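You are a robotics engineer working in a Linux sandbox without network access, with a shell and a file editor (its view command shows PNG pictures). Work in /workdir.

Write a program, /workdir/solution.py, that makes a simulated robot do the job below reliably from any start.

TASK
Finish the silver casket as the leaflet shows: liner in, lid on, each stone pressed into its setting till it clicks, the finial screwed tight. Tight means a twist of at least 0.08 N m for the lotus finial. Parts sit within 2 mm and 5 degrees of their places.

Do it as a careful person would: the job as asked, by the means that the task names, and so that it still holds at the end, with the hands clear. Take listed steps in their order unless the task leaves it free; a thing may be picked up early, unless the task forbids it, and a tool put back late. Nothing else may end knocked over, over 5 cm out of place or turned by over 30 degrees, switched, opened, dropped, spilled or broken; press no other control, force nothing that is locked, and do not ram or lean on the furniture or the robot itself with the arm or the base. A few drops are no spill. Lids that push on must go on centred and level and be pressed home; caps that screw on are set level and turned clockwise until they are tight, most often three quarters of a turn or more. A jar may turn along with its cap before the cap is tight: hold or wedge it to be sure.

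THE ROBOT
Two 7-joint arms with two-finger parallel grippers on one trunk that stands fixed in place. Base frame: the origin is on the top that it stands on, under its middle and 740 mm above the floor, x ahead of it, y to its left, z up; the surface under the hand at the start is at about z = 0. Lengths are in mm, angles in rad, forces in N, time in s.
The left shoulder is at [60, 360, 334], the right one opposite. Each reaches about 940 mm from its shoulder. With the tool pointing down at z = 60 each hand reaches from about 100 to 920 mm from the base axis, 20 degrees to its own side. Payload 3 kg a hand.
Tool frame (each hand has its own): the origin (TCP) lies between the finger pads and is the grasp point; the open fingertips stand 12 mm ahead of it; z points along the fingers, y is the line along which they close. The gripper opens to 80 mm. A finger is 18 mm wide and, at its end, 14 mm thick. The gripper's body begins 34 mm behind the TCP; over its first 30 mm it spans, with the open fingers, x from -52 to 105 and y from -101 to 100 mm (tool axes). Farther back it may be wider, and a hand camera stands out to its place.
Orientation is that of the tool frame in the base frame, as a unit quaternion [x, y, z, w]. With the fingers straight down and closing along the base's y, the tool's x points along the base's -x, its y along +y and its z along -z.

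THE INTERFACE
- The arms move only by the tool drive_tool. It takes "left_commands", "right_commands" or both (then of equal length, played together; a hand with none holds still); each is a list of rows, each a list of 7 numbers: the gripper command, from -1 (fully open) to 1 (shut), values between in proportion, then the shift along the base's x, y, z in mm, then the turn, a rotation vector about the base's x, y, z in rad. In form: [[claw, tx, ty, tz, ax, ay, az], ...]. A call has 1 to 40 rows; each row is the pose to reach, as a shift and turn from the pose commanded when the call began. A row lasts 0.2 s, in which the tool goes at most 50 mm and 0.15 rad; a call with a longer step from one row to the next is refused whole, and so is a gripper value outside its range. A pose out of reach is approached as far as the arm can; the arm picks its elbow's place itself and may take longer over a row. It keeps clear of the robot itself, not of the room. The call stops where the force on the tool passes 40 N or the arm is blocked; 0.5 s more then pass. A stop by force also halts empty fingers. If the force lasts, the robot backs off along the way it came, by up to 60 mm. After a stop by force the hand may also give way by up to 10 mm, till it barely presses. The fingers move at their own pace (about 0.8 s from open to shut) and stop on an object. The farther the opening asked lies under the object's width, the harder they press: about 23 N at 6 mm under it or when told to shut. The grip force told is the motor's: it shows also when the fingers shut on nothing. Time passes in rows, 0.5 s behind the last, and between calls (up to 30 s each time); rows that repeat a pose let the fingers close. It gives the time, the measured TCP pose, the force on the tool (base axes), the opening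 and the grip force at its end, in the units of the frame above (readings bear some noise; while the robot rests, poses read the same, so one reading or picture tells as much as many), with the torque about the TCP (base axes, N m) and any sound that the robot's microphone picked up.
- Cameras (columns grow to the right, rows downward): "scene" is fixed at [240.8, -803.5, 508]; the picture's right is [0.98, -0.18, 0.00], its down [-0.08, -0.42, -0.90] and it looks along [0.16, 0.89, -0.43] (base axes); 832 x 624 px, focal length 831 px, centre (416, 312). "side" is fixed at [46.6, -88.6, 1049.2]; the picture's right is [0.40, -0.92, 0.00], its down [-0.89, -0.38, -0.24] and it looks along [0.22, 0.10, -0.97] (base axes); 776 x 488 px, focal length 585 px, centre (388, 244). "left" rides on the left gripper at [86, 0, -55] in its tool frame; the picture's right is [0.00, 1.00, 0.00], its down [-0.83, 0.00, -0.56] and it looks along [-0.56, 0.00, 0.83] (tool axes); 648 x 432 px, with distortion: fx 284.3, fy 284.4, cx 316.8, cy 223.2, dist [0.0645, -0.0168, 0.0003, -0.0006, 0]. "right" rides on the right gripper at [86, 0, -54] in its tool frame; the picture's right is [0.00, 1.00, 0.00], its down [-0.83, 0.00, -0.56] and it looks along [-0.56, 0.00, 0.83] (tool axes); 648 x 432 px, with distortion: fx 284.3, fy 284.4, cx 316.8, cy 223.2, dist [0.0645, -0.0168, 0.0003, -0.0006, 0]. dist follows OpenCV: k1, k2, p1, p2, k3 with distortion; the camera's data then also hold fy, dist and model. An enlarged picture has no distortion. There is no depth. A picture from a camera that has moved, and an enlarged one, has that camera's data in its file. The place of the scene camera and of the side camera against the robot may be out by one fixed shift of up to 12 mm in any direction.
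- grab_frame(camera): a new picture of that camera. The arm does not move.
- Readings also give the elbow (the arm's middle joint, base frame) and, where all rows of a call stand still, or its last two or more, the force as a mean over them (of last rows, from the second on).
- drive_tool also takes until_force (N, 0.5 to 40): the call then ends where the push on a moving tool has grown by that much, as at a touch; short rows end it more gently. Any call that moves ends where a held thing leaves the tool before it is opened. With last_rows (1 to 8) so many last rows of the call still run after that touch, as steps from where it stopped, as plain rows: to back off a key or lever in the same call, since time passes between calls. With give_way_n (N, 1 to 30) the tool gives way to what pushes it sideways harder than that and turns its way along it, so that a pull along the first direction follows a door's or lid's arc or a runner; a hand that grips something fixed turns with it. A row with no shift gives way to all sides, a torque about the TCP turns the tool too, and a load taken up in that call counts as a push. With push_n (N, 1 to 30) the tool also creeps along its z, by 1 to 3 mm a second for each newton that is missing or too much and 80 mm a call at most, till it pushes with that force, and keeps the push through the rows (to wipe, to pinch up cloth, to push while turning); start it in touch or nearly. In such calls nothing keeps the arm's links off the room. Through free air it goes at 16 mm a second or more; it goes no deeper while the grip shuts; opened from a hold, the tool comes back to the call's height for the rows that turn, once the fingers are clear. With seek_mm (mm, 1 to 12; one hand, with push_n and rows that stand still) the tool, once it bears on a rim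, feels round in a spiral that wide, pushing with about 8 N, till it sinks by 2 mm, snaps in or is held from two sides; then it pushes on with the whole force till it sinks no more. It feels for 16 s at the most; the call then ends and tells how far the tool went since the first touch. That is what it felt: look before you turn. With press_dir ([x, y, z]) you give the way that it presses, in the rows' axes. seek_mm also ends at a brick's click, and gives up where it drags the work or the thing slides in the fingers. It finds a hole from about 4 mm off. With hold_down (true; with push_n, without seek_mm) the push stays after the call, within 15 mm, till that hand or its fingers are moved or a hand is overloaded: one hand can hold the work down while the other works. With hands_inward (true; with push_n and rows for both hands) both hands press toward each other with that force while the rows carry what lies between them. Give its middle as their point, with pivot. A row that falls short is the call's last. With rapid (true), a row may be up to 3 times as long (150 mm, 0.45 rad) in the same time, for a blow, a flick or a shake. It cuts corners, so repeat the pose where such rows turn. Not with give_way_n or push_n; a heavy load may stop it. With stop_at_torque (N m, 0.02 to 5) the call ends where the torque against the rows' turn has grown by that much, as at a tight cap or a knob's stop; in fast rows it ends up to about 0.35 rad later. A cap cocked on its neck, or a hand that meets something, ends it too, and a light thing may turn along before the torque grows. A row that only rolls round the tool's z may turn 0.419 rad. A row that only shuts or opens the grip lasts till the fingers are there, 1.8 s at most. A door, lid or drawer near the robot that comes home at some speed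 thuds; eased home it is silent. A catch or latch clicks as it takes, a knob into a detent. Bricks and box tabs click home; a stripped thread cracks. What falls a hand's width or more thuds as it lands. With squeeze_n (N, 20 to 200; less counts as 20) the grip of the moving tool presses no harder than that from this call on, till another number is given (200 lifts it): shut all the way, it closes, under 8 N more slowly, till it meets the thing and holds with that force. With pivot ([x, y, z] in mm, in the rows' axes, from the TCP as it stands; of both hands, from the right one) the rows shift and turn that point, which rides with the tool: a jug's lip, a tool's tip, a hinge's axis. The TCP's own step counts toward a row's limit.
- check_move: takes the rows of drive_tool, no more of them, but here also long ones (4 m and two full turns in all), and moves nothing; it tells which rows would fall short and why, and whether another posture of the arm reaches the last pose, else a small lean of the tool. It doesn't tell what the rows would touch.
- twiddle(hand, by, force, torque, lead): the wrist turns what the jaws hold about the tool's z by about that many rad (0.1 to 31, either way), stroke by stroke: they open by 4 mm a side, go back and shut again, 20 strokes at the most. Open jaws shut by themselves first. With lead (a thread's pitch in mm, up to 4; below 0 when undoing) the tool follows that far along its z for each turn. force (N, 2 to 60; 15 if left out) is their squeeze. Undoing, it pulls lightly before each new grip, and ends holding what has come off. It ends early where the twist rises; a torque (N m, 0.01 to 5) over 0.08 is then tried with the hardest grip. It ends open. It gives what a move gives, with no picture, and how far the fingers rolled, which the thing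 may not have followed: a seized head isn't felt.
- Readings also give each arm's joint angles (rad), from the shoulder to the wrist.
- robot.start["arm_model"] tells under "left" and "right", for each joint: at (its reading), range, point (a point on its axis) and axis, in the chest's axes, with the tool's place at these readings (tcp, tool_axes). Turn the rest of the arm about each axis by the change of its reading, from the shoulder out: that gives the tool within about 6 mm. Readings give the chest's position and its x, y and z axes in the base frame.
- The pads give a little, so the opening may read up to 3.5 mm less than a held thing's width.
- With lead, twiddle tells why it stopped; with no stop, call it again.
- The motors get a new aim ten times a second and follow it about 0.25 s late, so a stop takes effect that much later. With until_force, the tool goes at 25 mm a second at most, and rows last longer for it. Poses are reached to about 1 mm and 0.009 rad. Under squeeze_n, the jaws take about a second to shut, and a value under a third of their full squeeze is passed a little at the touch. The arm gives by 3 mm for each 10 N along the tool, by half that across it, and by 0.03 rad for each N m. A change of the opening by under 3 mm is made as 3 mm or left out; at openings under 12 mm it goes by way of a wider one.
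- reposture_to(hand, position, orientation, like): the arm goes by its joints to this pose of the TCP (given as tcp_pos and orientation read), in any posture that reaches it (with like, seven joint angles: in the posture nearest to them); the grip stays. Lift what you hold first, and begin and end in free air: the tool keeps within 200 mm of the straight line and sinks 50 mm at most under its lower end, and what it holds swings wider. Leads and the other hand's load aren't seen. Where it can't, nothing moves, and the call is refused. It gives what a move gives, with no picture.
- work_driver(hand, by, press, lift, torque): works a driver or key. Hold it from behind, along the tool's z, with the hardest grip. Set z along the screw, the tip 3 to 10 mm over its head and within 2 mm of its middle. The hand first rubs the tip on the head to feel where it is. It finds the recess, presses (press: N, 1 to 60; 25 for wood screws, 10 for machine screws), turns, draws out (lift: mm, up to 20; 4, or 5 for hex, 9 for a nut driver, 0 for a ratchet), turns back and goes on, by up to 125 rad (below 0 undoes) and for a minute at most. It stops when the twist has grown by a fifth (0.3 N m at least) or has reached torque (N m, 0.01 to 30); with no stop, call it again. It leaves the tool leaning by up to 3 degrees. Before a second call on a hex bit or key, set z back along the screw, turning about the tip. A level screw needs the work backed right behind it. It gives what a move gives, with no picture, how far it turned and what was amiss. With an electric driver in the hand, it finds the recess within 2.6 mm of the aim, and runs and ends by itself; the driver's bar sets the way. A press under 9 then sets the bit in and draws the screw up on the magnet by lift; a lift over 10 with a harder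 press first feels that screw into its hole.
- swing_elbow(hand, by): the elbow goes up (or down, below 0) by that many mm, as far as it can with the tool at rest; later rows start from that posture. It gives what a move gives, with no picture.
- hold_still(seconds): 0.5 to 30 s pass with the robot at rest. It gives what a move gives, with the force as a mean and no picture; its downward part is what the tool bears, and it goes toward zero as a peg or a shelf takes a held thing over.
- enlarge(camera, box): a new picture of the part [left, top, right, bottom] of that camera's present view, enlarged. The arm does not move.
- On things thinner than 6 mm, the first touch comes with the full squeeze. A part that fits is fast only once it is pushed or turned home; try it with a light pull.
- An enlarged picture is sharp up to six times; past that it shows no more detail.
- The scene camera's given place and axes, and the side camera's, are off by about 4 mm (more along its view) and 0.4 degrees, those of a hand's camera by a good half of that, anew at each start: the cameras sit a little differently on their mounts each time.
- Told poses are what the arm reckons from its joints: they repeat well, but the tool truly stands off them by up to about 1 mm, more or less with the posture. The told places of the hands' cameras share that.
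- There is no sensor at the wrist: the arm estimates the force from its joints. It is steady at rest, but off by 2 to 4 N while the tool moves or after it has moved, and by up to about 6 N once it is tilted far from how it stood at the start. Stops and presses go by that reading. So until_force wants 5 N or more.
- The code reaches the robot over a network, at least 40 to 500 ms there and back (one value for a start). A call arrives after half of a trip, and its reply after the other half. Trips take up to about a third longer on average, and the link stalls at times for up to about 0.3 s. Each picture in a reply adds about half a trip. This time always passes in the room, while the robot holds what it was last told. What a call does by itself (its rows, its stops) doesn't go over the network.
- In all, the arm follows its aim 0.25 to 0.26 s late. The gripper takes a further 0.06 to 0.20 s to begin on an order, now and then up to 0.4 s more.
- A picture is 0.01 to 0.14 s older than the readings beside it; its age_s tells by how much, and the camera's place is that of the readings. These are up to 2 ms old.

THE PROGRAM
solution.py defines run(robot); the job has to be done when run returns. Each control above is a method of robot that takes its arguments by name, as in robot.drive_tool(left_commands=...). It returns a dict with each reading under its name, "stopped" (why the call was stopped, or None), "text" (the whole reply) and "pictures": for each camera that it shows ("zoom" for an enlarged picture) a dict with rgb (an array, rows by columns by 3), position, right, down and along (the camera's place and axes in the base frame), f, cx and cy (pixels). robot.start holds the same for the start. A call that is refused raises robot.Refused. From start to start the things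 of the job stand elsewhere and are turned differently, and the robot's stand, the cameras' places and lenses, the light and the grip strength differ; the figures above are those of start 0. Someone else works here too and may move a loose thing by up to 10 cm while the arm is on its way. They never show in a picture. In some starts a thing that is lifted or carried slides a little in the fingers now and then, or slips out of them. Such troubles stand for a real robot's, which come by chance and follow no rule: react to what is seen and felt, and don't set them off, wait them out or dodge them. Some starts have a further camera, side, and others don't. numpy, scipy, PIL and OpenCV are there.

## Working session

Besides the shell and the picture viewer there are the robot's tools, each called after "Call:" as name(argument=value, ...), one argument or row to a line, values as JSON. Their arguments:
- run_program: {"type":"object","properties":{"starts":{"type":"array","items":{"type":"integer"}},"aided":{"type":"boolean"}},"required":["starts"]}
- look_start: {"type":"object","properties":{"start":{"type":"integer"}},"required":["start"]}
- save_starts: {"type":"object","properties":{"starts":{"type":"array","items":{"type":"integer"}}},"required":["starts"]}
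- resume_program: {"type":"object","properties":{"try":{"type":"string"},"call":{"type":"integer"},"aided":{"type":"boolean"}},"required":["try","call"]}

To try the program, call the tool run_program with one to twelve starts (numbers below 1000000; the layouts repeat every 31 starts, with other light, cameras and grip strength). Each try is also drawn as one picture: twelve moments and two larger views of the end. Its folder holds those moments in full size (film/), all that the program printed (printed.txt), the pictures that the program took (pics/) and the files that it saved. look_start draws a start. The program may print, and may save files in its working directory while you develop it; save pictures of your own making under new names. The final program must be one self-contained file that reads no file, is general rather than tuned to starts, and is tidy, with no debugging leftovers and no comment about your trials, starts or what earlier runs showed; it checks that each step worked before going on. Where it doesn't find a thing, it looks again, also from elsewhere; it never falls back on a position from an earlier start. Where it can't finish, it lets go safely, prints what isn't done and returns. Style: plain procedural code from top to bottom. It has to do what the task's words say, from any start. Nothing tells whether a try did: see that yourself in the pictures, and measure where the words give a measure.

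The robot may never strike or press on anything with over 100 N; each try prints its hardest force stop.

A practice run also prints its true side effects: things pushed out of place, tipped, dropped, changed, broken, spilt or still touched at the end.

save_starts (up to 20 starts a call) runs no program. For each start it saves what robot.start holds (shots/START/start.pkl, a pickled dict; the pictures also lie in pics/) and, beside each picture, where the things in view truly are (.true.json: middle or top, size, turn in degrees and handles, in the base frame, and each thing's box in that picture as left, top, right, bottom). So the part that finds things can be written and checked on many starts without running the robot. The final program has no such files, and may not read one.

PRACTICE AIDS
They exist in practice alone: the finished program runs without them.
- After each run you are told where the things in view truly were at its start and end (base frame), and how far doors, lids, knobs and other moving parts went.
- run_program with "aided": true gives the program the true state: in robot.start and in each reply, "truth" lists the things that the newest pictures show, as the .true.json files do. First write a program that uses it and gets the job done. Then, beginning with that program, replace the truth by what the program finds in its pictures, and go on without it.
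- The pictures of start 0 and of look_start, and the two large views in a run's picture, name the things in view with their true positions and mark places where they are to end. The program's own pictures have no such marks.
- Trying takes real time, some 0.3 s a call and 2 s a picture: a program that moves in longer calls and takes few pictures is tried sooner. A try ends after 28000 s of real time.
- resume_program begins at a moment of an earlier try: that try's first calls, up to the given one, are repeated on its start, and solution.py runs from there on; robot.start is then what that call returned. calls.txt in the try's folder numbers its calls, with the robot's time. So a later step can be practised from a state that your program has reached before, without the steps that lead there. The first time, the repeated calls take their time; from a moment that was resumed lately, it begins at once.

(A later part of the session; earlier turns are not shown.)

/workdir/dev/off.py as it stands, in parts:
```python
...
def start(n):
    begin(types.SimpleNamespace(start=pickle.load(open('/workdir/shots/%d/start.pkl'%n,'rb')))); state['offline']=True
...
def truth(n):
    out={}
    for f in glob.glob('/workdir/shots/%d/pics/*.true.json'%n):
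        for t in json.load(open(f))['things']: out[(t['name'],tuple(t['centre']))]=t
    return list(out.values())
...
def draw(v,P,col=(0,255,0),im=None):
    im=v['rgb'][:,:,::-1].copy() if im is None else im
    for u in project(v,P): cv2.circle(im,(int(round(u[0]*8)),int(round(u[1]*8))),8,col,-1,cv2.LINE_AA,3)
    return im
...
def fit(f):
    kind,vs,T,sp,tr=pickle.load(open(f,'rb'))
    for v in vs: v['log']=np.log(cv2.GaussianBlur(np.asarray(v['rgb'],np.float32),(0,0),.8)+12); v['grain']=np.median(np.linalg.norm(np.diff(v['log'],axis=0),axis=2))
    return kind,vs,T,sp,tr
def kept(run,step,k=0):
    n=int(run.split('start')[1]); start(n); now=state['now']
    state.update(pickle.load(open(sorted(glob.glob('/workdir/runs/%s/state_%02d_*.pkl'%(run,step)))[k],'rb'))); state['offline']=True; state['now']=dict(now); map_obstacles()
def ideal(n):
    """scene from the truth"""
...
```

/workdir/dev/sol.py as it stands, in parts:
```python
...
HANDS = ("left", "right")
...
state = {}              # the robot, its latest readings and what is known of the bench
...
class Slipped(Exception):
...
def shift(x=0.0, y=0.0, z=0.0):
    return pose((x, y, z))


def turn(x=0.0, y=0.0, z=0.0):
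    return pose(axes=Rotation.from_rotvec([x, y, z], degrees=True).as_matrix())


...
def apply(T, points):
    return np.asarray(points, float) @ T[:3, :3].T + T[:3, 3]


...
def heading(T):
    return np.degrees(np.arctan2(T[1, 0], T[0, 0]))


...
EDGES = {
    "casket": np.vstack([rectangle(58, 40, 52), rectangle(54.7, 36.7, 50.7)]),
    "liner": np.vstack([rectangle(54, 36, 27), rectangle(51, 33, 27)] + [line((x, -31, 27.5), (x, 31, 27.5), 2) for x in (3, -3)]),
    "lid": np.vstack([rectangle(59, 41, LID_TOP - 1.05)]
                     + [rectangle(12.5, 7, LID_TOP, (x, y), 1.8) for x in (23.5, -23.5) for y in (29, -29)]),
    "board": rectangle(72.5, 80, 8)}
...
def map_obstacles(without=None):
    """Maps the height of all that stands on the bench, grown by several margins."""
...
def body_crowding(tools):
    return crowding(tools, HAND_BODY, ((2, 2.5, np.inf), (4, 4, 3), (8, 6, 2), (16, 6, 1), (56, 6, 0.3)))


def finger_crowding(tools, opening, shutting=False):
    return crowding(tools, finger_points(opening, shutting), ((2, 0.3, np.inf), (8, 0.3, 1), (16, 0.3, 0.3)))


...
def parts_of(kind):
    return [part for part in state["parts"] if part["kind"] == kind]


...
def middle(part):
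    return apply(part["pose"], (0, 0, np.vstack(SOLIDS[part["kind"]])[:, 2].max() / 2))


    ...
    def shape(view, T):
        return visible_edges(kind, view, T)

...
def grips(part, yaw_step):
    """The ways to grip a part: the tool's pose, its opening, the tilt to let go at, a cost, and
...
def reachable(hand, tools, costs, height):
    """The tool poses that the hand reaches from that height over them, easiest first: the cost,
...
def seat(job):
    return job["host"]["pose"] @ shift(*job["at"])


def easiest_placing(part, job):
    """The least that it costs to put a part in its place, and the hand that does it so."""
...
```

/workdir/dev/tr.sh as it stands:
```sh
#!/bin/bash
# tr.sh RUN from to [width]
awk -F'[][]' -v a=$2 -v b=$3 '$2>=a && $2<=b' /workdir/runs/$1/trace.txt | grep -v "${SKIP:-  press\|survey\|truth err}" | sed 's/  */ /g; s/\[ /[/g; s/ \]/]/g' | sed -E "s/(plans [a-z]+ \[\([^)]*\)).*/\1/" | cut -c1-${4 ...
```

```bash
cd /workdir/dev && ls ../runs/031_start12/ | grep fit_037 ; cat vis.py | head -20; cat > _a.py <<'E'
from off import *
import sys
start(12); ims=[]
for f in sys.argv[1:]:
    kind,vs,T,sp,tr=fit(glob.glob(f)[0])
    for v in vs:
        im=draw(v,apply(T,EDGES[kind][:,0])); im[v['free']==0]//=2; ims.append(cv2.resize(im,(640,int(640*im.shape[0]/im.shape[1])))); print(v['tool'][:3,3],heading(v['tool'])+180)
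H=max(i.shape[0] for i in ims); ims=[np.pad(i,((0,H-i.shape[0]),(0,0),(0,0))) for i in ims]
cv2.imwrite('../v/a.png',np.vstack([np.hstack((ims+[ims[0]*0])[k:k+2]) for k in range(0,len(ims),2)]))
E
python3 _a.py '../runs/031_start12/fit_037*casket.pkl' '../runs/031_start12/fit_025*casket.pkl'
```

```text
fit_0377_009_shape_casket.pkl
import numpy as np, cv2, pickle, glob
from scipy.spatial.transform import Rotation as Rot
from scipy.optimize import least_squares
np.set_printoptions(precision=2,suppress=True,linewidth=160)
def load(f):
    c=pickle.load(open(f,'rb')); c['R']=np.array([c['right'],c['down'],c['along']]).T; c['p']=np.array(c['position']); 
    c['img']=cv2.GaussianBlur(c['rgb'].astype(np.float32),(0,0),0.8)
    c['img']=np.log(c['img']+20)
    return c
def tool(c,h):
    r=c['reading']; return np.array(r[h+'_tcp_pos']),Rot.from_quat(r[h+'_orientation']).as_matrix()
def cor(c,k):
    return dict(c,p=c['p']+c['R']@k[:3],R=c['R']@Rot.from_rotvec(np.radians(k[3:6])).as_matrix())
def proj(c,P):
    d=(P-c['p'])@c['R']; x=d[...,0]/d[...,2]; y=d[...,1]/d[...,2]
    if 'dist' in c:
        k1,k2,p1,p2,k3=c['dist']; r2=x*x+y*y; g=1+k1*r2+k2*r2*r2
        x,y=x*g+2*p1*x*y+p2*(r2+2*x*x),y*g+p1*(r2+2*y*y)+2*p2*x*y
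    return np.stack([c['cx']+c['f']*x,c['cy']+c.get('fy',c['f'])*y],-1)
def samp(img,uv,off=0.0):
[302.32 227.02 166.7 ] 141.79070501974513
[263.89 258.42 141.34] 141.7861732166681
[332.7  259.52 128.71] 359.57556156366525
[262.46 260.74 129.16] 359.59144581087355
```

View /workdir/v/a.png

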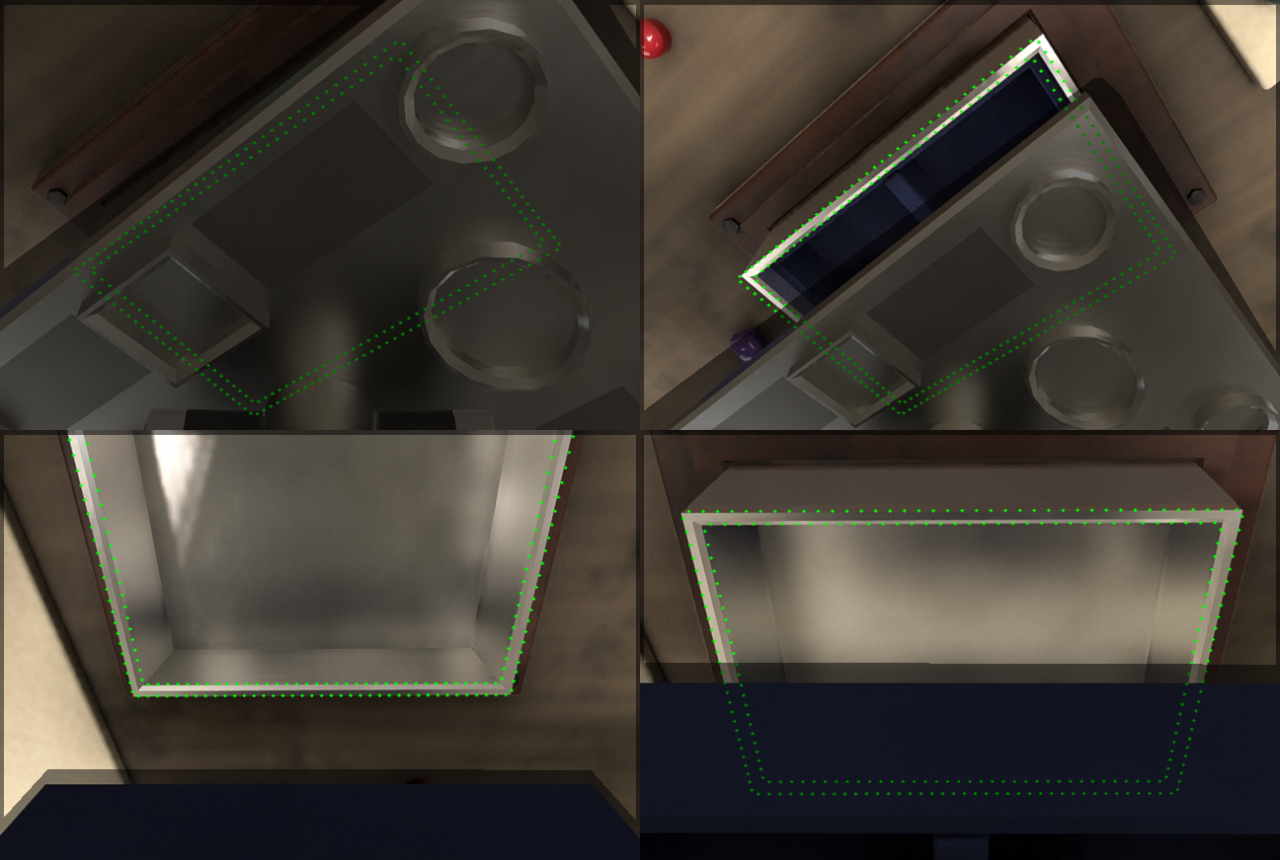

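```bash
cd /workdir && cat dev/src/40_see.py dev/src/45_fit.py
```

```text
# ---------------------------------------------------------------- pictures

def told_camera(picture):
    return pose(picture["position"], np.array([picture["right"], picture["down"], picture["along"]]).T)


def make_view(hand, picture):
    """A hand camera's picture, with the tool's pose and the calibrated camera's pose."""
    holder = told_camera(picture) @ inverse(state["told mount"][hand])
    smooth = cv2.GaussianBlur(np.asarray(picture["rgb"], np.float32), (0, 0), 0.8)
    view = dict(picture, hand=hand, tool=holder, camera=holder @ state["mount"][hand],
                opening=float(reading(hand, "width")), log=np.log(smooth + 12))
    grain = np.median(np.linalg.norm(np.diff(view["log"], axis=0), axis=2))
    return dict(view, free=unobstructed(view), grain=grain)


def project(view, points):
    """Where points of the base frame fall in a view, in pixels."""
    seen = apply(inverse(view["camera"]), points)
    depth = np.maximum(seen[..., 2], 1)
    x, y = seen[..., 0] / depth, seen[..., 1] / depth
    if view.get("dist") is not None:
        k1, k2, p1, p2, k3 = view["dist"]
        r2 = np.minimum(x * x + y * y, 2.5)
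        gain = 1 + r2 * (k1 + r2 * (k2 + r2 * k3))
        x, y = (x * gain + 2 * p1 * x * y + p2 * (r2 + 2 * x * x),
                y * gain + 2 * p2 * x * y + p1 * (r2 + 2 * y * y))
    return np.stack([view["cx"] + view["f"] * x, view["cy"] + view.get("fy", view["f"]) * y], -1) - 0.5


def sample(image, pixels):
    """The image's values at an array of pixels (rows by columns by 2)."""
    return cv2.remap(image, pixels.astype(np.float32), None, cv2.INTER_LINEAR, borderMode=cv2.BORDER_REPLICATE)


def unobstructed(view):
    """The part of a view that the hand's own fingers leave free."""
    mask = np.zeros(view["rgb"].shape[:2], np.uint8)
    mask[5:-3, 4:-4] = 1
    inner = view["opening"] / 2 - 0.4
    for side in (1, -1):
        for block in (lattice([-9.4, 9.4], [inner, inner + 16], [-7, 12.2]),
                      np.vstack([lattice([-11, 11], [inner + 8, inner + 21], [-5]),
                                 lattice([-12, 12], [inner + 14, inner + 32], [-40])])):
            outline = project(view, apply(view["tool"], block * [1, side, 1]))
            cv2.fillConvexPoly(mask, cv2.convexHull(outline.astype(np.int32)), 0)
    return mask


def wide_view(hand):
    return make_view(hand, call("grab_frame", camera=hand)["pictures"][hand])


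def close_view(hand, points, margin):
    """An enlarged view of the points, with a margin round them."""
    lens = dict(state["lens"][hand], camera=tool(hand) @ state["mount"][hand])
    sideways = margin * np.vstack([lens["camera"][:3, :2].T, -lens["camera"][:3, :2].T])
    pixels = project(lens, points[:, None] + sideways).reshape(-1, 2)
    size = np.array(lens["rgb"].shape[1::-1])
    low = np.clip(pixels.min(0), 0, size - 40)
    high = np.clip(pixels.max(0), low + 40, size)
    reply = call("enlarge", camera=hand, box=[int(v) for v in (*low, *high)])
    return make_view(hand, reply["pictures"]["zoom"])


# ---------------------------------------------------------------- fitting shapes to pictures

COMPASS = oval(1, 1, 0, count=48)[:, 0, :2]     # directions in a picture


def varied(T, change):
    """The pose T, shifted by the first three numbers and turned about its origin by the last three."""
    return pose(T[:3, 3] + change[:3], turn(*change[3:6])[:3, :3] @ T[:3, :3])


def placed(T, edges):
    return np.stack([apply(T, edges[:, 0]), edges[:, 1] @ T[:3, :3].T], 1)


def magnification(view, point):
    """Pixels to the mm at that point."""
    return view["f"] / max(apply(inverse(view["camera"]), point)[2], 20)


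def edge_pixels(view, edges):
    """Where edge points fall in a view, and the edges' normals there."""
    pixels = project(view, edges[:, 0])
    along = unit(project(view, edges[:, 0] + 0.1 * edges[:, 1]) - pixels)
    return pixels, along[:, ::-1] * [1, -1]


def nearest_edges(view, edges, reach):
    """For each edge point: the clearest edge that the picture has within reach, its normal, and
    a weight that is zero where the point is hidden or has no edge near it."""
    pixels, normals = edge_pixels(view, edges)
    reach = max(1.5, reach * magnification(view, edges[:, 0].mean(0)))
    steps = np.arange(-reach - 1, reach + 1.1, 0.5)
    across = pixels[:, None] + steps[:, None] * normals[:, None]
    profile = sum(sample(view["log"], across + k * normals[:, None, ::-1] * [1, -1]) for k in (-2, 0, 2)) / 3
    slope, steps = np.linalg.norm(profile[:, 2:] - profile[:, :-2], axis=2), steps[1:-1]
    crests = (slope[:, 1:-1] >= np.maximum(slope[:, :-2], slope[:, 2:])) * slope[:, 1:-1]
    best = (crests * np.exp(-0.5 * (steps[1:-1] / reach) ** 2)).argmax(1) + 1
    before, peak, after = (slope[np.arange(len(best)), best + k] for k in (-1, 0, 1))
    offset = steps[best] + 0.25 * np.clip((before - after) / np.minimum(before - 2 * peak + after, -1e-6), -2, 2)
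    shown = sample(view["free"], pixels[:, None])[:, 0] > 0
    weight = shown * (peak >= np.maximum(before, after)) * np.clip((peak - 2 * view["grain"]) / 0.05, 0, 1)
    return pixels + offset[:, None] * normals, normals, weight, shown


def crispness(view, edges):
    """For each edge point in sight, how surely (0 to 1) the picture has a crisp edge right there."""
    pixels, normals = edge_pixels(view, edges)
    normals = normals[:, None] * magnification(view, edges[:, 0].mean(0))
    across = pixels[:, None] + np.linspace(-0.55, 0.55, 23)[:, None] * normals
    profile = np.mean([sample(view["log"], across + k * normals[..., ::-1] * [1, -1]) for k in np.linspace(-0.6, 0.6, 7)], 0)
    slope = np.linalg.norm(profile[:, 4:] - profile[:, :-4], axis=2)
    crest = slope[:, 6:13].max(1) - np.maximum(slope[:, :7].min(1), slope[:, 12:].min(1))
    return np.tanh(np.maximum(crest, 0) / 0.04)[sample(view["free"], pixels[:, None])[:, 0] > 0]


def fit_edges(model, spread, reaches):
    """Fits the numbers of a model, which gives pairs of a view and edges, to the pictures.
    Gives the numbers and the share of the visible edge points that then lie on an edge, in the
    direction in which that share is least."""
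    x = np.zeros(len(spread))
    for reach in reaches:
        matches = [nearest_edges(view, edges, reach) for view, edges in model(x)]

        def gaps(numbers):
            return np.concatenate([
                ((project(view, edges[:, 0]) - match[0]) * match[1]).sum(1) / magnification(view, edges[:, 0].mean(0))
                for (view, edges), match in zip(model(numbers), matches)])

        normals, weights, shown = (np.concatenate([match[k] for match in matches]) for k in (1, 2, 3))
        scale = max(0.08, reach / 5)
        x = least_squares(lambda numbers: np.r_[np.arcsinh(gaps(numbers) / scale) * weights, 2 * numbers / spread],
                          x, max_nfev=8, x_scale=np.array(spread, float)).x
    facing = (COMPASS @ normals.T) ** 4
    hits = facing @ ((np.abs(gaps(x)) < 0.35) & (weights > 0.1))
    return x, (hits / np.maximum(facing @ shown, 0.3 * facing.sum(1))).min()


def edge_scores(views, shape, start, changes, blur):
    """How well a shape's edges fit the views, blurred by so many mm, at each change of the start pose."""
    axes = Rotation.from_rotvec(changes[:, 3:], degrees=True).as_matrix() @ start[:3, :3]
    scores = 0
    for view in views:
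        edges = shape(view, start)
        sigma = np.clip(blur * magnification(view, start[:3, 3]), 0.8, 9)
        image = cv2.GaussianBlur(view["log"], (0, 0), sigma) * np.float32(sigma / 8)
        pixels = project(view, edges[:, 0] @ axes.transpose(0, 2, 1) + (start[:3, 3] + changes[:, :3])[:, None])
        normals = edge_pixels(view, placed(start, edges))[1]
        slope = (sample(cv2.Sobel(image, -1, 1, 0), pixels) * normals[:, :1]
                 + sample(cv2.Sobel(image, -1, 0, 1), pixels) * normals[:, 1:])
        scores = scores + (np.tanh(np.linalg.norm(slope, axis=2) / 0.06) * sample(view["free"], pixels)).mean(1)
    return scores


def search_edges(views, shape, start, spread):
    """Searches widely round the start pose for the pose at which a shape's edges fit best."""
    spread = np.array(spread, float)
    for count in (1500, 800, 400, 400, 300, 300, 300):
        changes = state["random"].normal(size=(count, 6)) * spread
        best = changes[np.argsort(-edge_scores(views, shape, start, changes, 0.3 * spread[:2].max()))[:20]]
        start, spread = varied(start, best.mean(0)), np.maximum(1.2 * best.std(0), 0.5 * spread)
    return start


def slide_edges(views, shape, start, step):
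    """Tries all level shifts of a pose by up to 18 steps. Gives the best score and its pose."""
    steps = np.arange(-18, 19) * step
    changes = np.pad(lattice(steps, steps, [0]), ((0, 0), (0, 3)))
    scores = edge_scores(views, shape, start, changes, 0.6 * step)
    return scores.max(), varied(start, changes[scores.argmax()])


def finger_edges(opening):
    lines = [((8.3, 1.5, 11.2), (8.3, 12, 11.3)), ((-9, 1, -4.05), (-9, 7, -4.05)), ((9, 9.25, -4), (9, 9.25, 9)),
             ((9, 14.2, -4), (9, 14.1, 9)), ((-7, 7.9, -4.5), (7, 7.9, -4.5)), ((9, 10, -4.7), (9, 13.5, -4.7))]
    return np.vstack([line(*(np.array(ends) + [0, opening / 2, -1.1]) * [1, side, 1], 0.9)
                      for ends in lines for side in (1, -1)])


def calibrate(hand):
    """Finds how the camera sits on the hand, from where it sees the open and the shut fingers."""
    views = []
    for opening in (80, 8):
        set_opening(hand, opening)
        call("hold_still", seconds=0.5)
        views.append(close_view(hand, apply(tool(hand), finger_edges(opening)[:, 0]), 9))
        views[-1]["free"][5:-5, 5:-5] = 1
    state["mount"][hand] = finger_mount(views, state["told mount"][hand])


def finger_mount(views, told):
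    """The camera's pose in the tool's frame, fitted to views of the fingers."""
    views, fits = [dict(view, camera=told) for view in views], []
    while len(fits) < 2 or len(fits) < 6 and max(fit[0] for fit in fits) < 0.85:
        start = search_edges(views, lambda view, T: finger_edges(view["opening"]), np.eye(4), [2.5, 2.5, 2.5, 0, 0, 0])

        def model(x):
            fingers = varied(start, np.r_[x[:3], x[3] * told[:3, 2]])
            return [(view, placed(fingers, finger_edges(view["opening"] + slack))) for view, slack in zip(views, x[4:])]

        x, quality = fit_edges(model, [3, 3, 3, 0.15, 0.05, 0.3], [1.0, 0.6, 0.4])
        fits.append((quality, inverse(varied(start, np.r_[x[:3], x[3] * told[:3, 2]])) @ told))
    quality, mount = max(fits, key=lambda fit: fit[0])
    trace("calibrated", [round(fit[0], 2) for fit in fits], mount[:3, 3], told[:3, 3], x[3:])  #D
    return mount if quality > 0.5 else told
```

```bash
cd /workdir && SKIP="  press\|swivel\|truth err" dev/tr.sh 031_start12 860 9999 150 | tail -12; SKIP="  press\|swivel" dev/tr.sh 031_start30 330 9999 170 | tail -42
```

```text
[891] plan lid [155.49 93.29 16.03] ('r', 0.5, True, 165, 0, 0, 36)
[903] gripped lid width 15.1 off [0.01 0.2 0.17]
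[910] cannot reach right [217.67 312.56 143.5] row 1 (row 1: the arm would meet the other arm; short by 47.0 mm and 0.0 rad; no clear posture reaches 
[910] cannot reach right [230.88 297.55 143.5] row 1 (row 1: the arm would meet the other arm; short by 23.0 mm and 0.0 rad; no clear posture reaches 
[914] shape casket [263.07 257.86 1.26 89.57 0.65] [0.52, 0.51, 0.52]
[914] shape casket [272.85 262.74 -11.27 88.78 14.96] [0.49, 0.38, 0.61]
[914] shape lid [263.08 259.45 115.23 88.88 0.] [0.81]
[914] in hand lid moved (tool axes) [-0.93 -0. 2.16] [0.11 0.14 -0.8] 0.81 True
[927] box going down True [1.25 1.78 15.5] [-0.9 -0.2 3.]
[927] box down lid [1.25 1.78 15.5] [-0.9 -0.2 3.]
[930] ways down [(-2.7, 157, 94), (-2.6, 163, 38), (-2.6, 163, 38), (-2.5, 161, 38)] 4
[944] put down [157.06 94.68 0.54 177.33 0.] tilt 0
[336] box going down False [-0. -0.17 3.6] [1.5 0.4 -0.5]
[340] box down lid [-0.4 0.63 -0.2] [0.2 1.1 1.7]
[347] shape lid [214.36 7.83 45.81 89.95 0.02] [0.85]
[347] truth err lid [0.36 -1.17 -0.19] yaw -0.05 tilt 0
[347] plan turquoise [90. 14. 5.5] ('r', 15.1, False, 345, 20, 20, 80)
[409] survey [('fin', 0.84, 260, -317), ('boa', 0.79, 194, -160), ('tur', 0.71, 108, 66), ('gar', 0.63, 126, 114), ('tur', 0.62, 158, -288), ('gar', 0.6, 220, -320), ('ga
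[409] plan turquoise [108. 66. 5.5] ('r', 2.6, True, 360, 0, 0, 32)
[433] stone turquoise [109.93 66.23 0.38 -106.04 0.74] [(1, 34, 0.95), (176, 0, 0.71), (103, -66, 0.37), (1, 23, 0.95), (177, -9, 0.72)]
[433] truth err turquoise [-1.13 0.28 -0.12] yaw -0.04 tilt 0
[433] plan turquoise [109.87 66.28 5.88] ('r', 7.2, False, 359, 0, 0, 27)
[444] gripped turquoise width 14.8 off [0.3 0.24 0.14]
[447] ways down [(-2.6, 310, 230), (-2.5, 280, 180), (-2.4, 254, 230), (-2.3, 214, 192)] 4
[460] put down [310.11 230.12 0. -90.11 0.] tilt 0
[460] plan turquoise [310.11 230.12 5.5] ('r', 0.3, True, 90, 0, 0, 32)
[472] stone turquoise [310.3 228.29 0.18 -102.72 0.56] [(1, 37, 0.95), (176, 3, 0.75), (83, -34, 0.5), (1, 25, 0.95), (176, -7, 0.75)]
[472] truth err turquoise [-0.67 -1.66 -0.32] yaw 0.28 tilt 0
[472] plan turquoise [310.33 228.34 5.68] ('r', 1.3, True, 77, 0, 0, 32)
[483] stone turquoise [310.19 228.52 0.21 -103.15 0.67] [(1, 38, 0.96), (176, 3, 0.74), (83, -32, 0.5), (1, 26, 0.96), (176, -8, 0.74)]
[483] truth err turquoise [-0.83 -1.42 -0.29] yaw -0.15 tilt 0
[483] plan turquoise [310.17 228.58 5.71] ('r', 0.4, True, 77, 0, 0, 32)
[499] gripped turquoise width 20.0 off [0.22 -0.05 0.48]
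[510] shape lid [213.18 7.61 46.12 89.92 0.31] [1.0]
[510] truth err lid [-0.91 -1.4 0.12] yaw -0.08 tilt 0
[510] in hand turquoise slid 0.74
[522] stone down turquoise [0.24 -0.14 1.58] [0.4 -0.9 0.7]
[545] !! drive_tool snap 
[545] pressed True [0.24 -0. 0.07] [-1.3 -1.9 10.8]
[546] plan turquoise [158. -288. 5.5] None
[567] no clear swing right [170. -760. 430.] 360
[594] survey [('fin', 0.82, 260, -317), ('boa', 0.78, 194, -160), ('gar', 0.63, 250, -270), ('gar', 0.59, 218, -320), ('gar', 0.58, 126, 114), ('gar', 0.57, 322, -40), ('
[594] plan turquoise [162. -284. 5.5] None
[601] no clear swing left [282. -284. 150.] 360
[619] stone turquoise [160.31 -287.35 0.25 -56.9 0.37] [(0, 44, 1.0), (176, 8, 0.76), (72, -4, 0.69), (1, 32, 0.99), (167, 11, 0.83)]
[619] truth err turquoise [0.31 -0.39 -0.25] yaw 0.1 tilt 0
[619] plan turquoise [160.31 -287.39 5.75] None
[628] move fell short left [282.5 -279.3 150.] 4.43 0.63 True
```

```bash
cd /workdir/dev && cat t_why.py; cat > _a.py <<'E'
from off import *
kept('031_start30',3)
p=[p for p in state['parts'] if p['kind']=='turquoise' and not p.get('set')][0]; p['pose']=shift(160.3,-287.35,0.25)@turn(z=-56.9)
job=dict(kind='turquoise',host=parts_of('lid')[0],at=(-31,0,10),proud=1.5,detours=0); job['ease'],job['setter']=easiest_placing(p,job)
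map_obstacles(without=p)
H=state['heights'][2]; im=cv2.applyColorMap(np.uint8(np.clip(np.sqrt(H)*18,0,255)),cv2.COLORMAP_TURBO)[::-1,::-1]; cv2.imwrite('../v/a.png',im)
for tag in ('real','ideal'):
    O=list(grips(p,7.5)); T=np.array([o['tool'] for o in O]); b=body_crowding(T); f=np.array([finger_crowding([o['tool']],np.ceil(o['opening']/2)*2,True)[0] for o in O])
    ok=np.isfinite(b+f); print(tag,len(O),np.isfinite(b).sum(),np.isfinite(f).sum(),ok.sum())
    for h in HANDS:
        R=reachable(h,T,b+f,45); print(h,len(R),[(round(c,1),round(heading(T[i])+180),O[i]['after'],q) for c,i,q in R[:3]])
    print(sorted({(round(heading(T[i])+180),O[i]['after']) for i in np.flatnonzero(ok)})[:60])
    J=ideal(30); p=[j['p'] for j in J if j['kind']=='turquoise'][1]; print(middle(p)); 
    for j in J[:2]: j['p']['pose']=seat(j)
    map_obstacles(without=p)
E
python3 _a.py
```

```text
from off import *
import sys,collections
def why(n,kind,xy):
    jobs=ideal(n)
    for j in jobs:
        if j['kind']==kind and np.hypot(*(middle(j['p'])[:2]-xy))<5: break
        j['p']['pose']=seat(j)
    map_obstacles(without=j['p']); G=list(grips(j['p'],7.5))+list(off_centre_grips(j['p'])); tl=[g['tool'] for g in G]
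    b=clearance(tl,HAND_BODY,2); f=np.array([clearance([g['tool']],finger_points(g['opening'],True),2)[0] for g in G])
    ok=(b>2.5)&(f>.3)
    print(n,kind,show(j['p']['pose']),len(G),'body ok',(b>2.5).sum(),'fing ok',(f>.3).sum(),'both',ok.sum(),'best body',b[f>.3].max() if (f>.3).any() else None)
    print([(p['kind'],middle(p)[:2]) for p in state['parts'] if np.linalg.norm(middle(p)-middle(j['p']))<170 and p['pose'][2,3]<12])
    idx=np.flatnonzero(ok) if ok.any() else np.argsort(-np.where(f>.3,b,-999))[:6]
    for i in idx[::max(1,len(idx)//8)]:
        T=tl[i]; P=apply(T,HAND_BODY); w=(P[:,2]-state['heights'][2][cells(P)]).argmin()
        print('    yaw',round((heading(T)+180)%360),'tilt',round(np.degrees(np.arcsin(T[2,0]))),'open',round(G[i]['opening']),'b',round(b[i]),HAND_BODY[w],P[w],[postures(h,[T,shift(z=HOVER[kind])@T])[1] for h in HANDS])
    h=state['heights'][2]; im=cv2.applyColorMap((np.sqrt(h/150).clip(0,1)*255).astype(np.uint8),cv2.COLORMAP_TURBO)
    i,k=cells(middle(j['p'])); m=footprint(corners(j['p'])); im[m]=255
    return cv2.resize(im[max(i-100,0):i+100,k-100:k+100][::-1,::-1],(400,400),interpolation=0)
if __name__=='__main__':
    ims=[why(*a) for a in [(27,'garnet',(85,5)),(30,'turquoise',(92,14))]]
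    cv2.imwrite('../v/a.png',np.hstack(ims))
real 576 0 114 0
left 0 []
right 0 []
[]
[ 160.  -287.     6.5]
ideal 576 1 111 1
left 1 [(8.4, 220, -33, array([ 0.68,  0.84,  0.7 ,  1.96,  0.16,  0.3 , -1.44]))]
right 0 []
[(220, -33)]
[ 160.  -287.     6.5]
```

View /workdir/v/a.png

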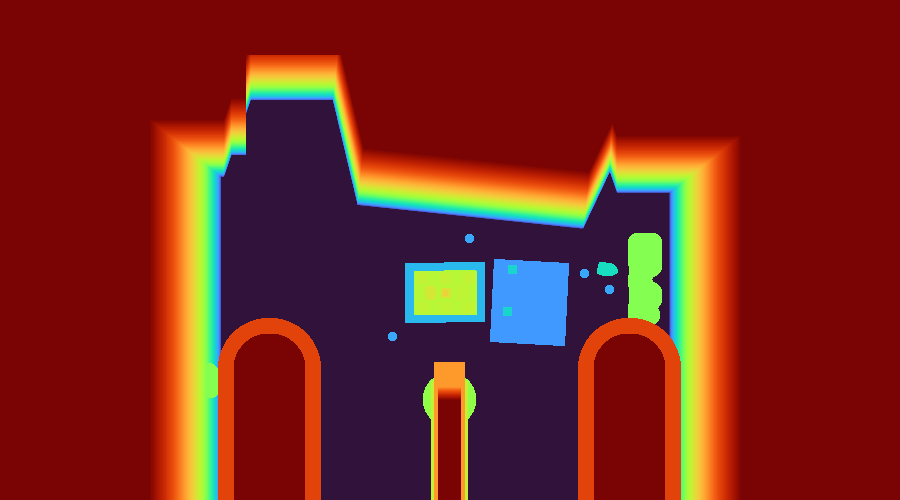

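```bash
cd /workdir && cat dev/src/50_survey.py; cd dev; python3 -c "
from off import *
for t in truth(30):
    if 'link' in t['name'] or 'board' in t['name'] or 'file' in t['name']: print(t['name'],t['centre'],t['size'],t['yaw'])"
```

```text
# ---------------------------------------------------------------- surveying the bench

def from_above(view, z):
    """A view's log colours on the map's squares at the height z, less the bench's own colour,
    and where the view shows them."""
    pixels = project(view, np.dstack([MAP_X, MAP_Y, np.full(MAP_X.shape, z)]))
    colours, shown = sample(view["log"], pixels), sample(view["free"], pixels) > 0
    middle = shown & (MAP_X > 40) & (MAP_X < 420) & (np.abs(MAP_Y) < 390)
    return colours - np.median(colours[middle if middle.sum() > 500 else shown], 0), shown


def consensus(maps, shown, share=0.5):
    """On each square, the value that this share of the views that show it stay under."""
    ordered = np.sort(np.where(shown, maps, np.inf), 0)
    place = np.maximum(np.sum(shown, 0) - 1, 0) * share
    pair = [np.take_along_axis(ordered, index.astype(int)[None], 0)[0] for index in (np.floor(place), np.ceil(place))]
    return np.where(np.any(shown, 0), (pair[0] + pair[1]) / 2, 0).astype(np.float32)


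def edge_field(views, z):
    """The edges that the views agree on at the height z, their directions as doubled angles."""
    field, weight = 0, 0.5
    for view in views:
        colours, shown = from_above(view, z)
        gx, gy = cv2.Sobel(colours, -1, 0, 1) / 8, cv2.Sobel(colours, -1, 1, 0) / 8
        doubled = ((gx + 1j * gy) ** 2).mean(2)
        shown = cv2.erode(shown.astype(np.uint8), disc(2))
        field, weight = field + shown * doubled / (np.abs(doubled) + 0.04 ** 2), weight + shown
    return field / weight


def outline_scores(field, edges, yaws):
    """For each square the best match of the edges with the field, and the yaw that gives it."""
    reach = int(np.abs(edges[:, 0, :2]).max() * 1.5 / CELL) + 2
    field = [cv2.GaussianBlur(part.astype(np.float32), (0, 0), 0.6) for part in (field.real, field.imag)]
    scores = []
    for yaw in yaws:
        points, along = (edges[..., :2] @ [1, 1j] * np.exp(1j * np.radians(yaw))).T
        kernel = np.zeros((2 * reach + 1,) * 2, np.complex64)
        np.add.at(kernel, (np.rint(points.real / CELL).astype(int) + reach,
                           np.rint(points.imag / CELL).astype(int) + reach), -along ** 2 / len(edges))
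        scores.append(cv2.filter2D(field[0], -1, kernel.real.copy()) + cv2.filter2D(field[1], -1, kernel.imag.copy()))
    return np.max(scores, 0), np.array(yaws)[np.argmax(scores, 0)]


def peaks(scores, count, spacing, least):
    """The squares with the highest scores, at least spacing apart."""
    scores, found = scores.copy(), []
    while len(found) < count and scores.max() > least:
        at = np.unravel_index(scores.argmax(), scores.shape)
        found.append(at)
        scores[np.hypot(MAP_X - MAP_X[at], MAP_Y - MAP_Y[at]) < spacing] = -np.inf
    return found


def covered(part, margin):
    mask = np.any([footprint(apply(part["pose"], solid)) for solid in SOLIDS[part["kind"]]], 0)
    return cv2.dilate(mask.astype(np.uint8), disc(margin)) > 0


def blurred(image, sigma):
    return cv2.GaussianBlur(image.astype(np.float32), (0, 0), sigma / CELL)


def standing_out(image, size):
    """How far each patch of that size exceeds its surroundings."""
    return blurred(image, size / 4) - blurred(image, size * 1.2)


def leaflet_heights(bright):
    """The slopes of the leaflets, whose front edges show as long steps from dark to bright."""
    step = cv2.filter2D(bright, -1, np.float32([[-0.2]] * 5 + [[0.2]] * 5)).clip(-0.3, 0.3)
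    scores, yaws = outline_scores(step + 0j, line((0, -210, 0), (0, 210, 0)), np.arange(-15, 16, 1.5))
    heights = 1.75 * (MAP_X - 600)
    for at in peaks(scores * (MAP_X > 350) * (MAP_X < 560), 3, 380, 0.08):
        offset = (MAP_X - MAP_X[at] + 1j * (MAP_Y - MAP_Y[at])) * np.exp(-1j * np.radians(yaws[at]))
        heights = np.maximum(heights, 1.75 * (offset.real + 3) - 5 * np.maximum(np.abs(offset.imag) - 225, 0))
    return heights.clip(0, 272) + 900 * (MAP_X > 690)


def other_work(yellow, casket):
    """The heights of the neighbours' work to both sides, and of their wooden rests near by."""
    rests = (blurred(yellow, 3) - blurred(yellow, 70) > 0.14).astype(np.uint8)
    rests = cv2.morphologyEx(cv2.morphologyEx(rests, cv2.MORPH_CLOSE, disc(8)), cv2.MORPH_OPEN, disc(16))
    away = np.abs(MAP_Y - casket[1, 3])
    return np.max([43 * rests * (away > 300), np.clip(1.4 * (away - 450), 0, 210),
                   np.clip(1.75 * (MAP_X - 490), 0, 272) * (away > 400)], 0)


def doubts(kind):
    """A weight for each square that is low where a close look did not find a thing of that kind."""
    weights = np.ones(MAP_X.shape)
    for x, y, _ in (place for other, place in state["missing"] if other == kind):
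        weights[np.hypot(MAP_X - x, MAP_Y - y) < 14] *= 0.6
    return weights


def find_boxes(views, kinds, allowed, blue):
    """Finds the large things of these kinds by their outlines, each where no other lies."""
    found = []
    for kind in kinds:
        scores, yaws = outline_scores(edge_field(views, EDGES[kind][0, 0, 2]), EDGES[kind], range(0, 180, 3))
        scores *= allowed & (blue == (kind == "liner"))
        for at in peaks(scores * doubts(kind), 1, 60, 0.18):
            found.append(dict(kind=kind, score=scores[at], pose=shift(MAP_X[at], MAP_Y[at]) @ turn(z=yaws[at])))
            allowed = allowed & ~covered(found[-1], 30)
    return found


def find_finial(views, allowed, floor):
    """Finds the finial by its outline, and by its standing out from its surroundings in all views."""
    flank = np.array([[z - 16, radius, 0] for radius, z in FINIAL_PROFILE])
    outline = [line(p * [1, side, 1], q * [1, side, 1], 2) for p, q in zip(flank, flank[1:]) for side in (1, -1)]
    outline = np.vstack(outline + [line((-16, -9, 0), (-16, 9, 0), 2)])
    scores, yaws = outline_scores(edge_field(views, floor + 12), outline, range(0, 360, 10))
    contrasts, seen = [], []
    for colours, shown in (from_above(view, floor + 14) for view in views):
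        grey = np.uint8(np.clip(128 + 60 * colours.mean(2), 0, 255))
        contrasts.append(blurred(np.minimum(cv2.absdiff(grey, cv2.medianBlur(grey, 25)) / 60, 0.4), 5))
        seen.append(cv2.erode(shown.astype(np.uint8), disc(10)) > 0)
    contrast = consensus(contrasts, seen, 0.3)
    room = distance_within(cv2.morphologyEx(allowed.astype(np.uint8), cv2.MORPH_CLOSE, disc(14)))
    scores = (scores + contrast - blurred(contrast, 25)) * allowed * np.minimum(room / 30, 1) * doubts("finial")
    return [dict(kind="finial", score=scores[at],
                 pose=shift(MAP_X[at], MAP_Y[at], floor[at] + 10.3) @ turn(z=yaws[at]) @ shift(x=-16) @ turn(y=90))
            for at in peaks(scores * np.where(floor < 10, 1, 0.5), 1, 25, 0.12)]


def find_small(views, allowed, floor):
    """Finds the stones by their colours, and the finial where there is no such colour."""
    colours, shown = map(np.array, zip(*[from_above(view, floor + 6) for view in views]))
    found, colourless = [], allowed
    for kind, hue in HUES.items():
        tint = consensus(colours @ np.float32(hue), shown, 0.62)
        scores = standing_out(tint, 12) * allowed * doubts(kind)
        colourless = colourless & (standing_out(tint, 16) < 0.12)
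        for at in peaks(scores, 5, 18 if kind == "turquoise" else 11, 0.2):
            found.append(dict(kind=kind, score=scores[at], pose=shift(MAP_X[at], MAP_Y[at], floor[at])))
    return found + find_finial(views, colourless, floor)


def read_bench(views, done):
    """Maps the bench from the views and lists the things of the job, with those that are done."""
    colours, shown = map(np.array, zip(*[from_above(view, 6) for view in views]))
    blue = blurred(consensus(colours @ np.float32(HUES["amethyst"]), shown), 15) > 0.25
    leaflets = leaflet_heights(consensus(colours.mean(3), shown))
    allowed = (MAP_X > -45) & shown.any(0) & (robot_heights() < 30) & (leaflets < 12)
    parts = sorted(done, key=lambda part: part["pose"][2, 3]) or find_boxes(views, ["casket"], allowed & (MAP_X < 500), blue)
    if not parts:
        return []
    parts[0]["set"] = True
    others = other_work(consensus(colours @ np.float32([0.5, 0.5, -1]), shown), parts[0]["pose"])
    state["ground"] = np.max([leaflets, others, robot_heights()], 0).astype(np.float32)
    allowed &= others < 30
    missing = [kind for kind in ("liner", "board", "lid") if kind not in [part["kind"] for part in parts]]
    parts = parts + find_boxes(views, missing, allowed & ~covered(parts[0], 30), blue)
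    floor = 0 * MAP_X
    for part in parts:
        if part["kind"] in ("board", "casket") or part["kind"] == "lid" and part.get("set"):
            base = apply(part["pose"], SOLIDS[part["kind"]][0])
            floor[footprint(base)] = base[:, 2].max()
            allowed |= footprint(base)
        else:
            allowed &= ~covered(part, 2)
    return parts + find_small(views, allowed, floor)


VIEWPOINTS = (      # where the right and the left hand's cameras look down from
    ([(370, -330), (370, -90), (200, -190)], [(200, 190), (370, 150), (370, 400), (250, 620)]),
    ([(300, -420), (300, -150), (150, -90), (400, 20)], [(150, 90), (300, 250), (330, 520), (150, 640)]))


def survey():
    """Looks over the whole bench, from other places than the last time, and lists the loose parts anew."""
    views = []
    for hand, spots in zip(("right", "left"), VIEWPOINTS[state["surveys"] % 2]):
        for x, y in spots:
            targets = [shift(x, y, 370) @ downward(yaw, 33) @ shift(-86, 0, 54) for yaw in range(0, 360, 30)]
            if travel_to_any(targets, hands=[hand]):
                state["opening"][hand] = 8
                nudge(hand, (0, 0, 0), rest=2)
                views.append(wide_view(hand))
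    state["surveys"] += 1
    found = read_bench(views, [part for part in state["parts"] if part.get("set")]) if views else []
    state["parts"] = []
    for part in sorted(found, key=lambda part: (not part.get("set"), -part["score"])):
        if len(parts_of(part["kind"])) < len(SETTINGS.get(part["kind"], "1")):
            state["parts"].append(part)
    trace("survey", [(p["kind"][:3], round(float(p["score"]), 2), *np.round(middle(p)[:2]).astype(int).tolist()) for p in state["parts"] if not p.get("set")])  #D
    map_obstacles()


def parts_of(kind):
    return [part for part in state["parts"] if part["kind"] == kind]


teal-stone link [303.0, -392.0, 25.0] [40.0, 10.0, 34.0] -90.0
teal-stone link [243.0, -392.0, 25.0] [40.0, 10.0, 34.0] -90.0
link rest [240.0, -392.0, 7.0] [64.0, 180.0, 14.0] -90.0
```

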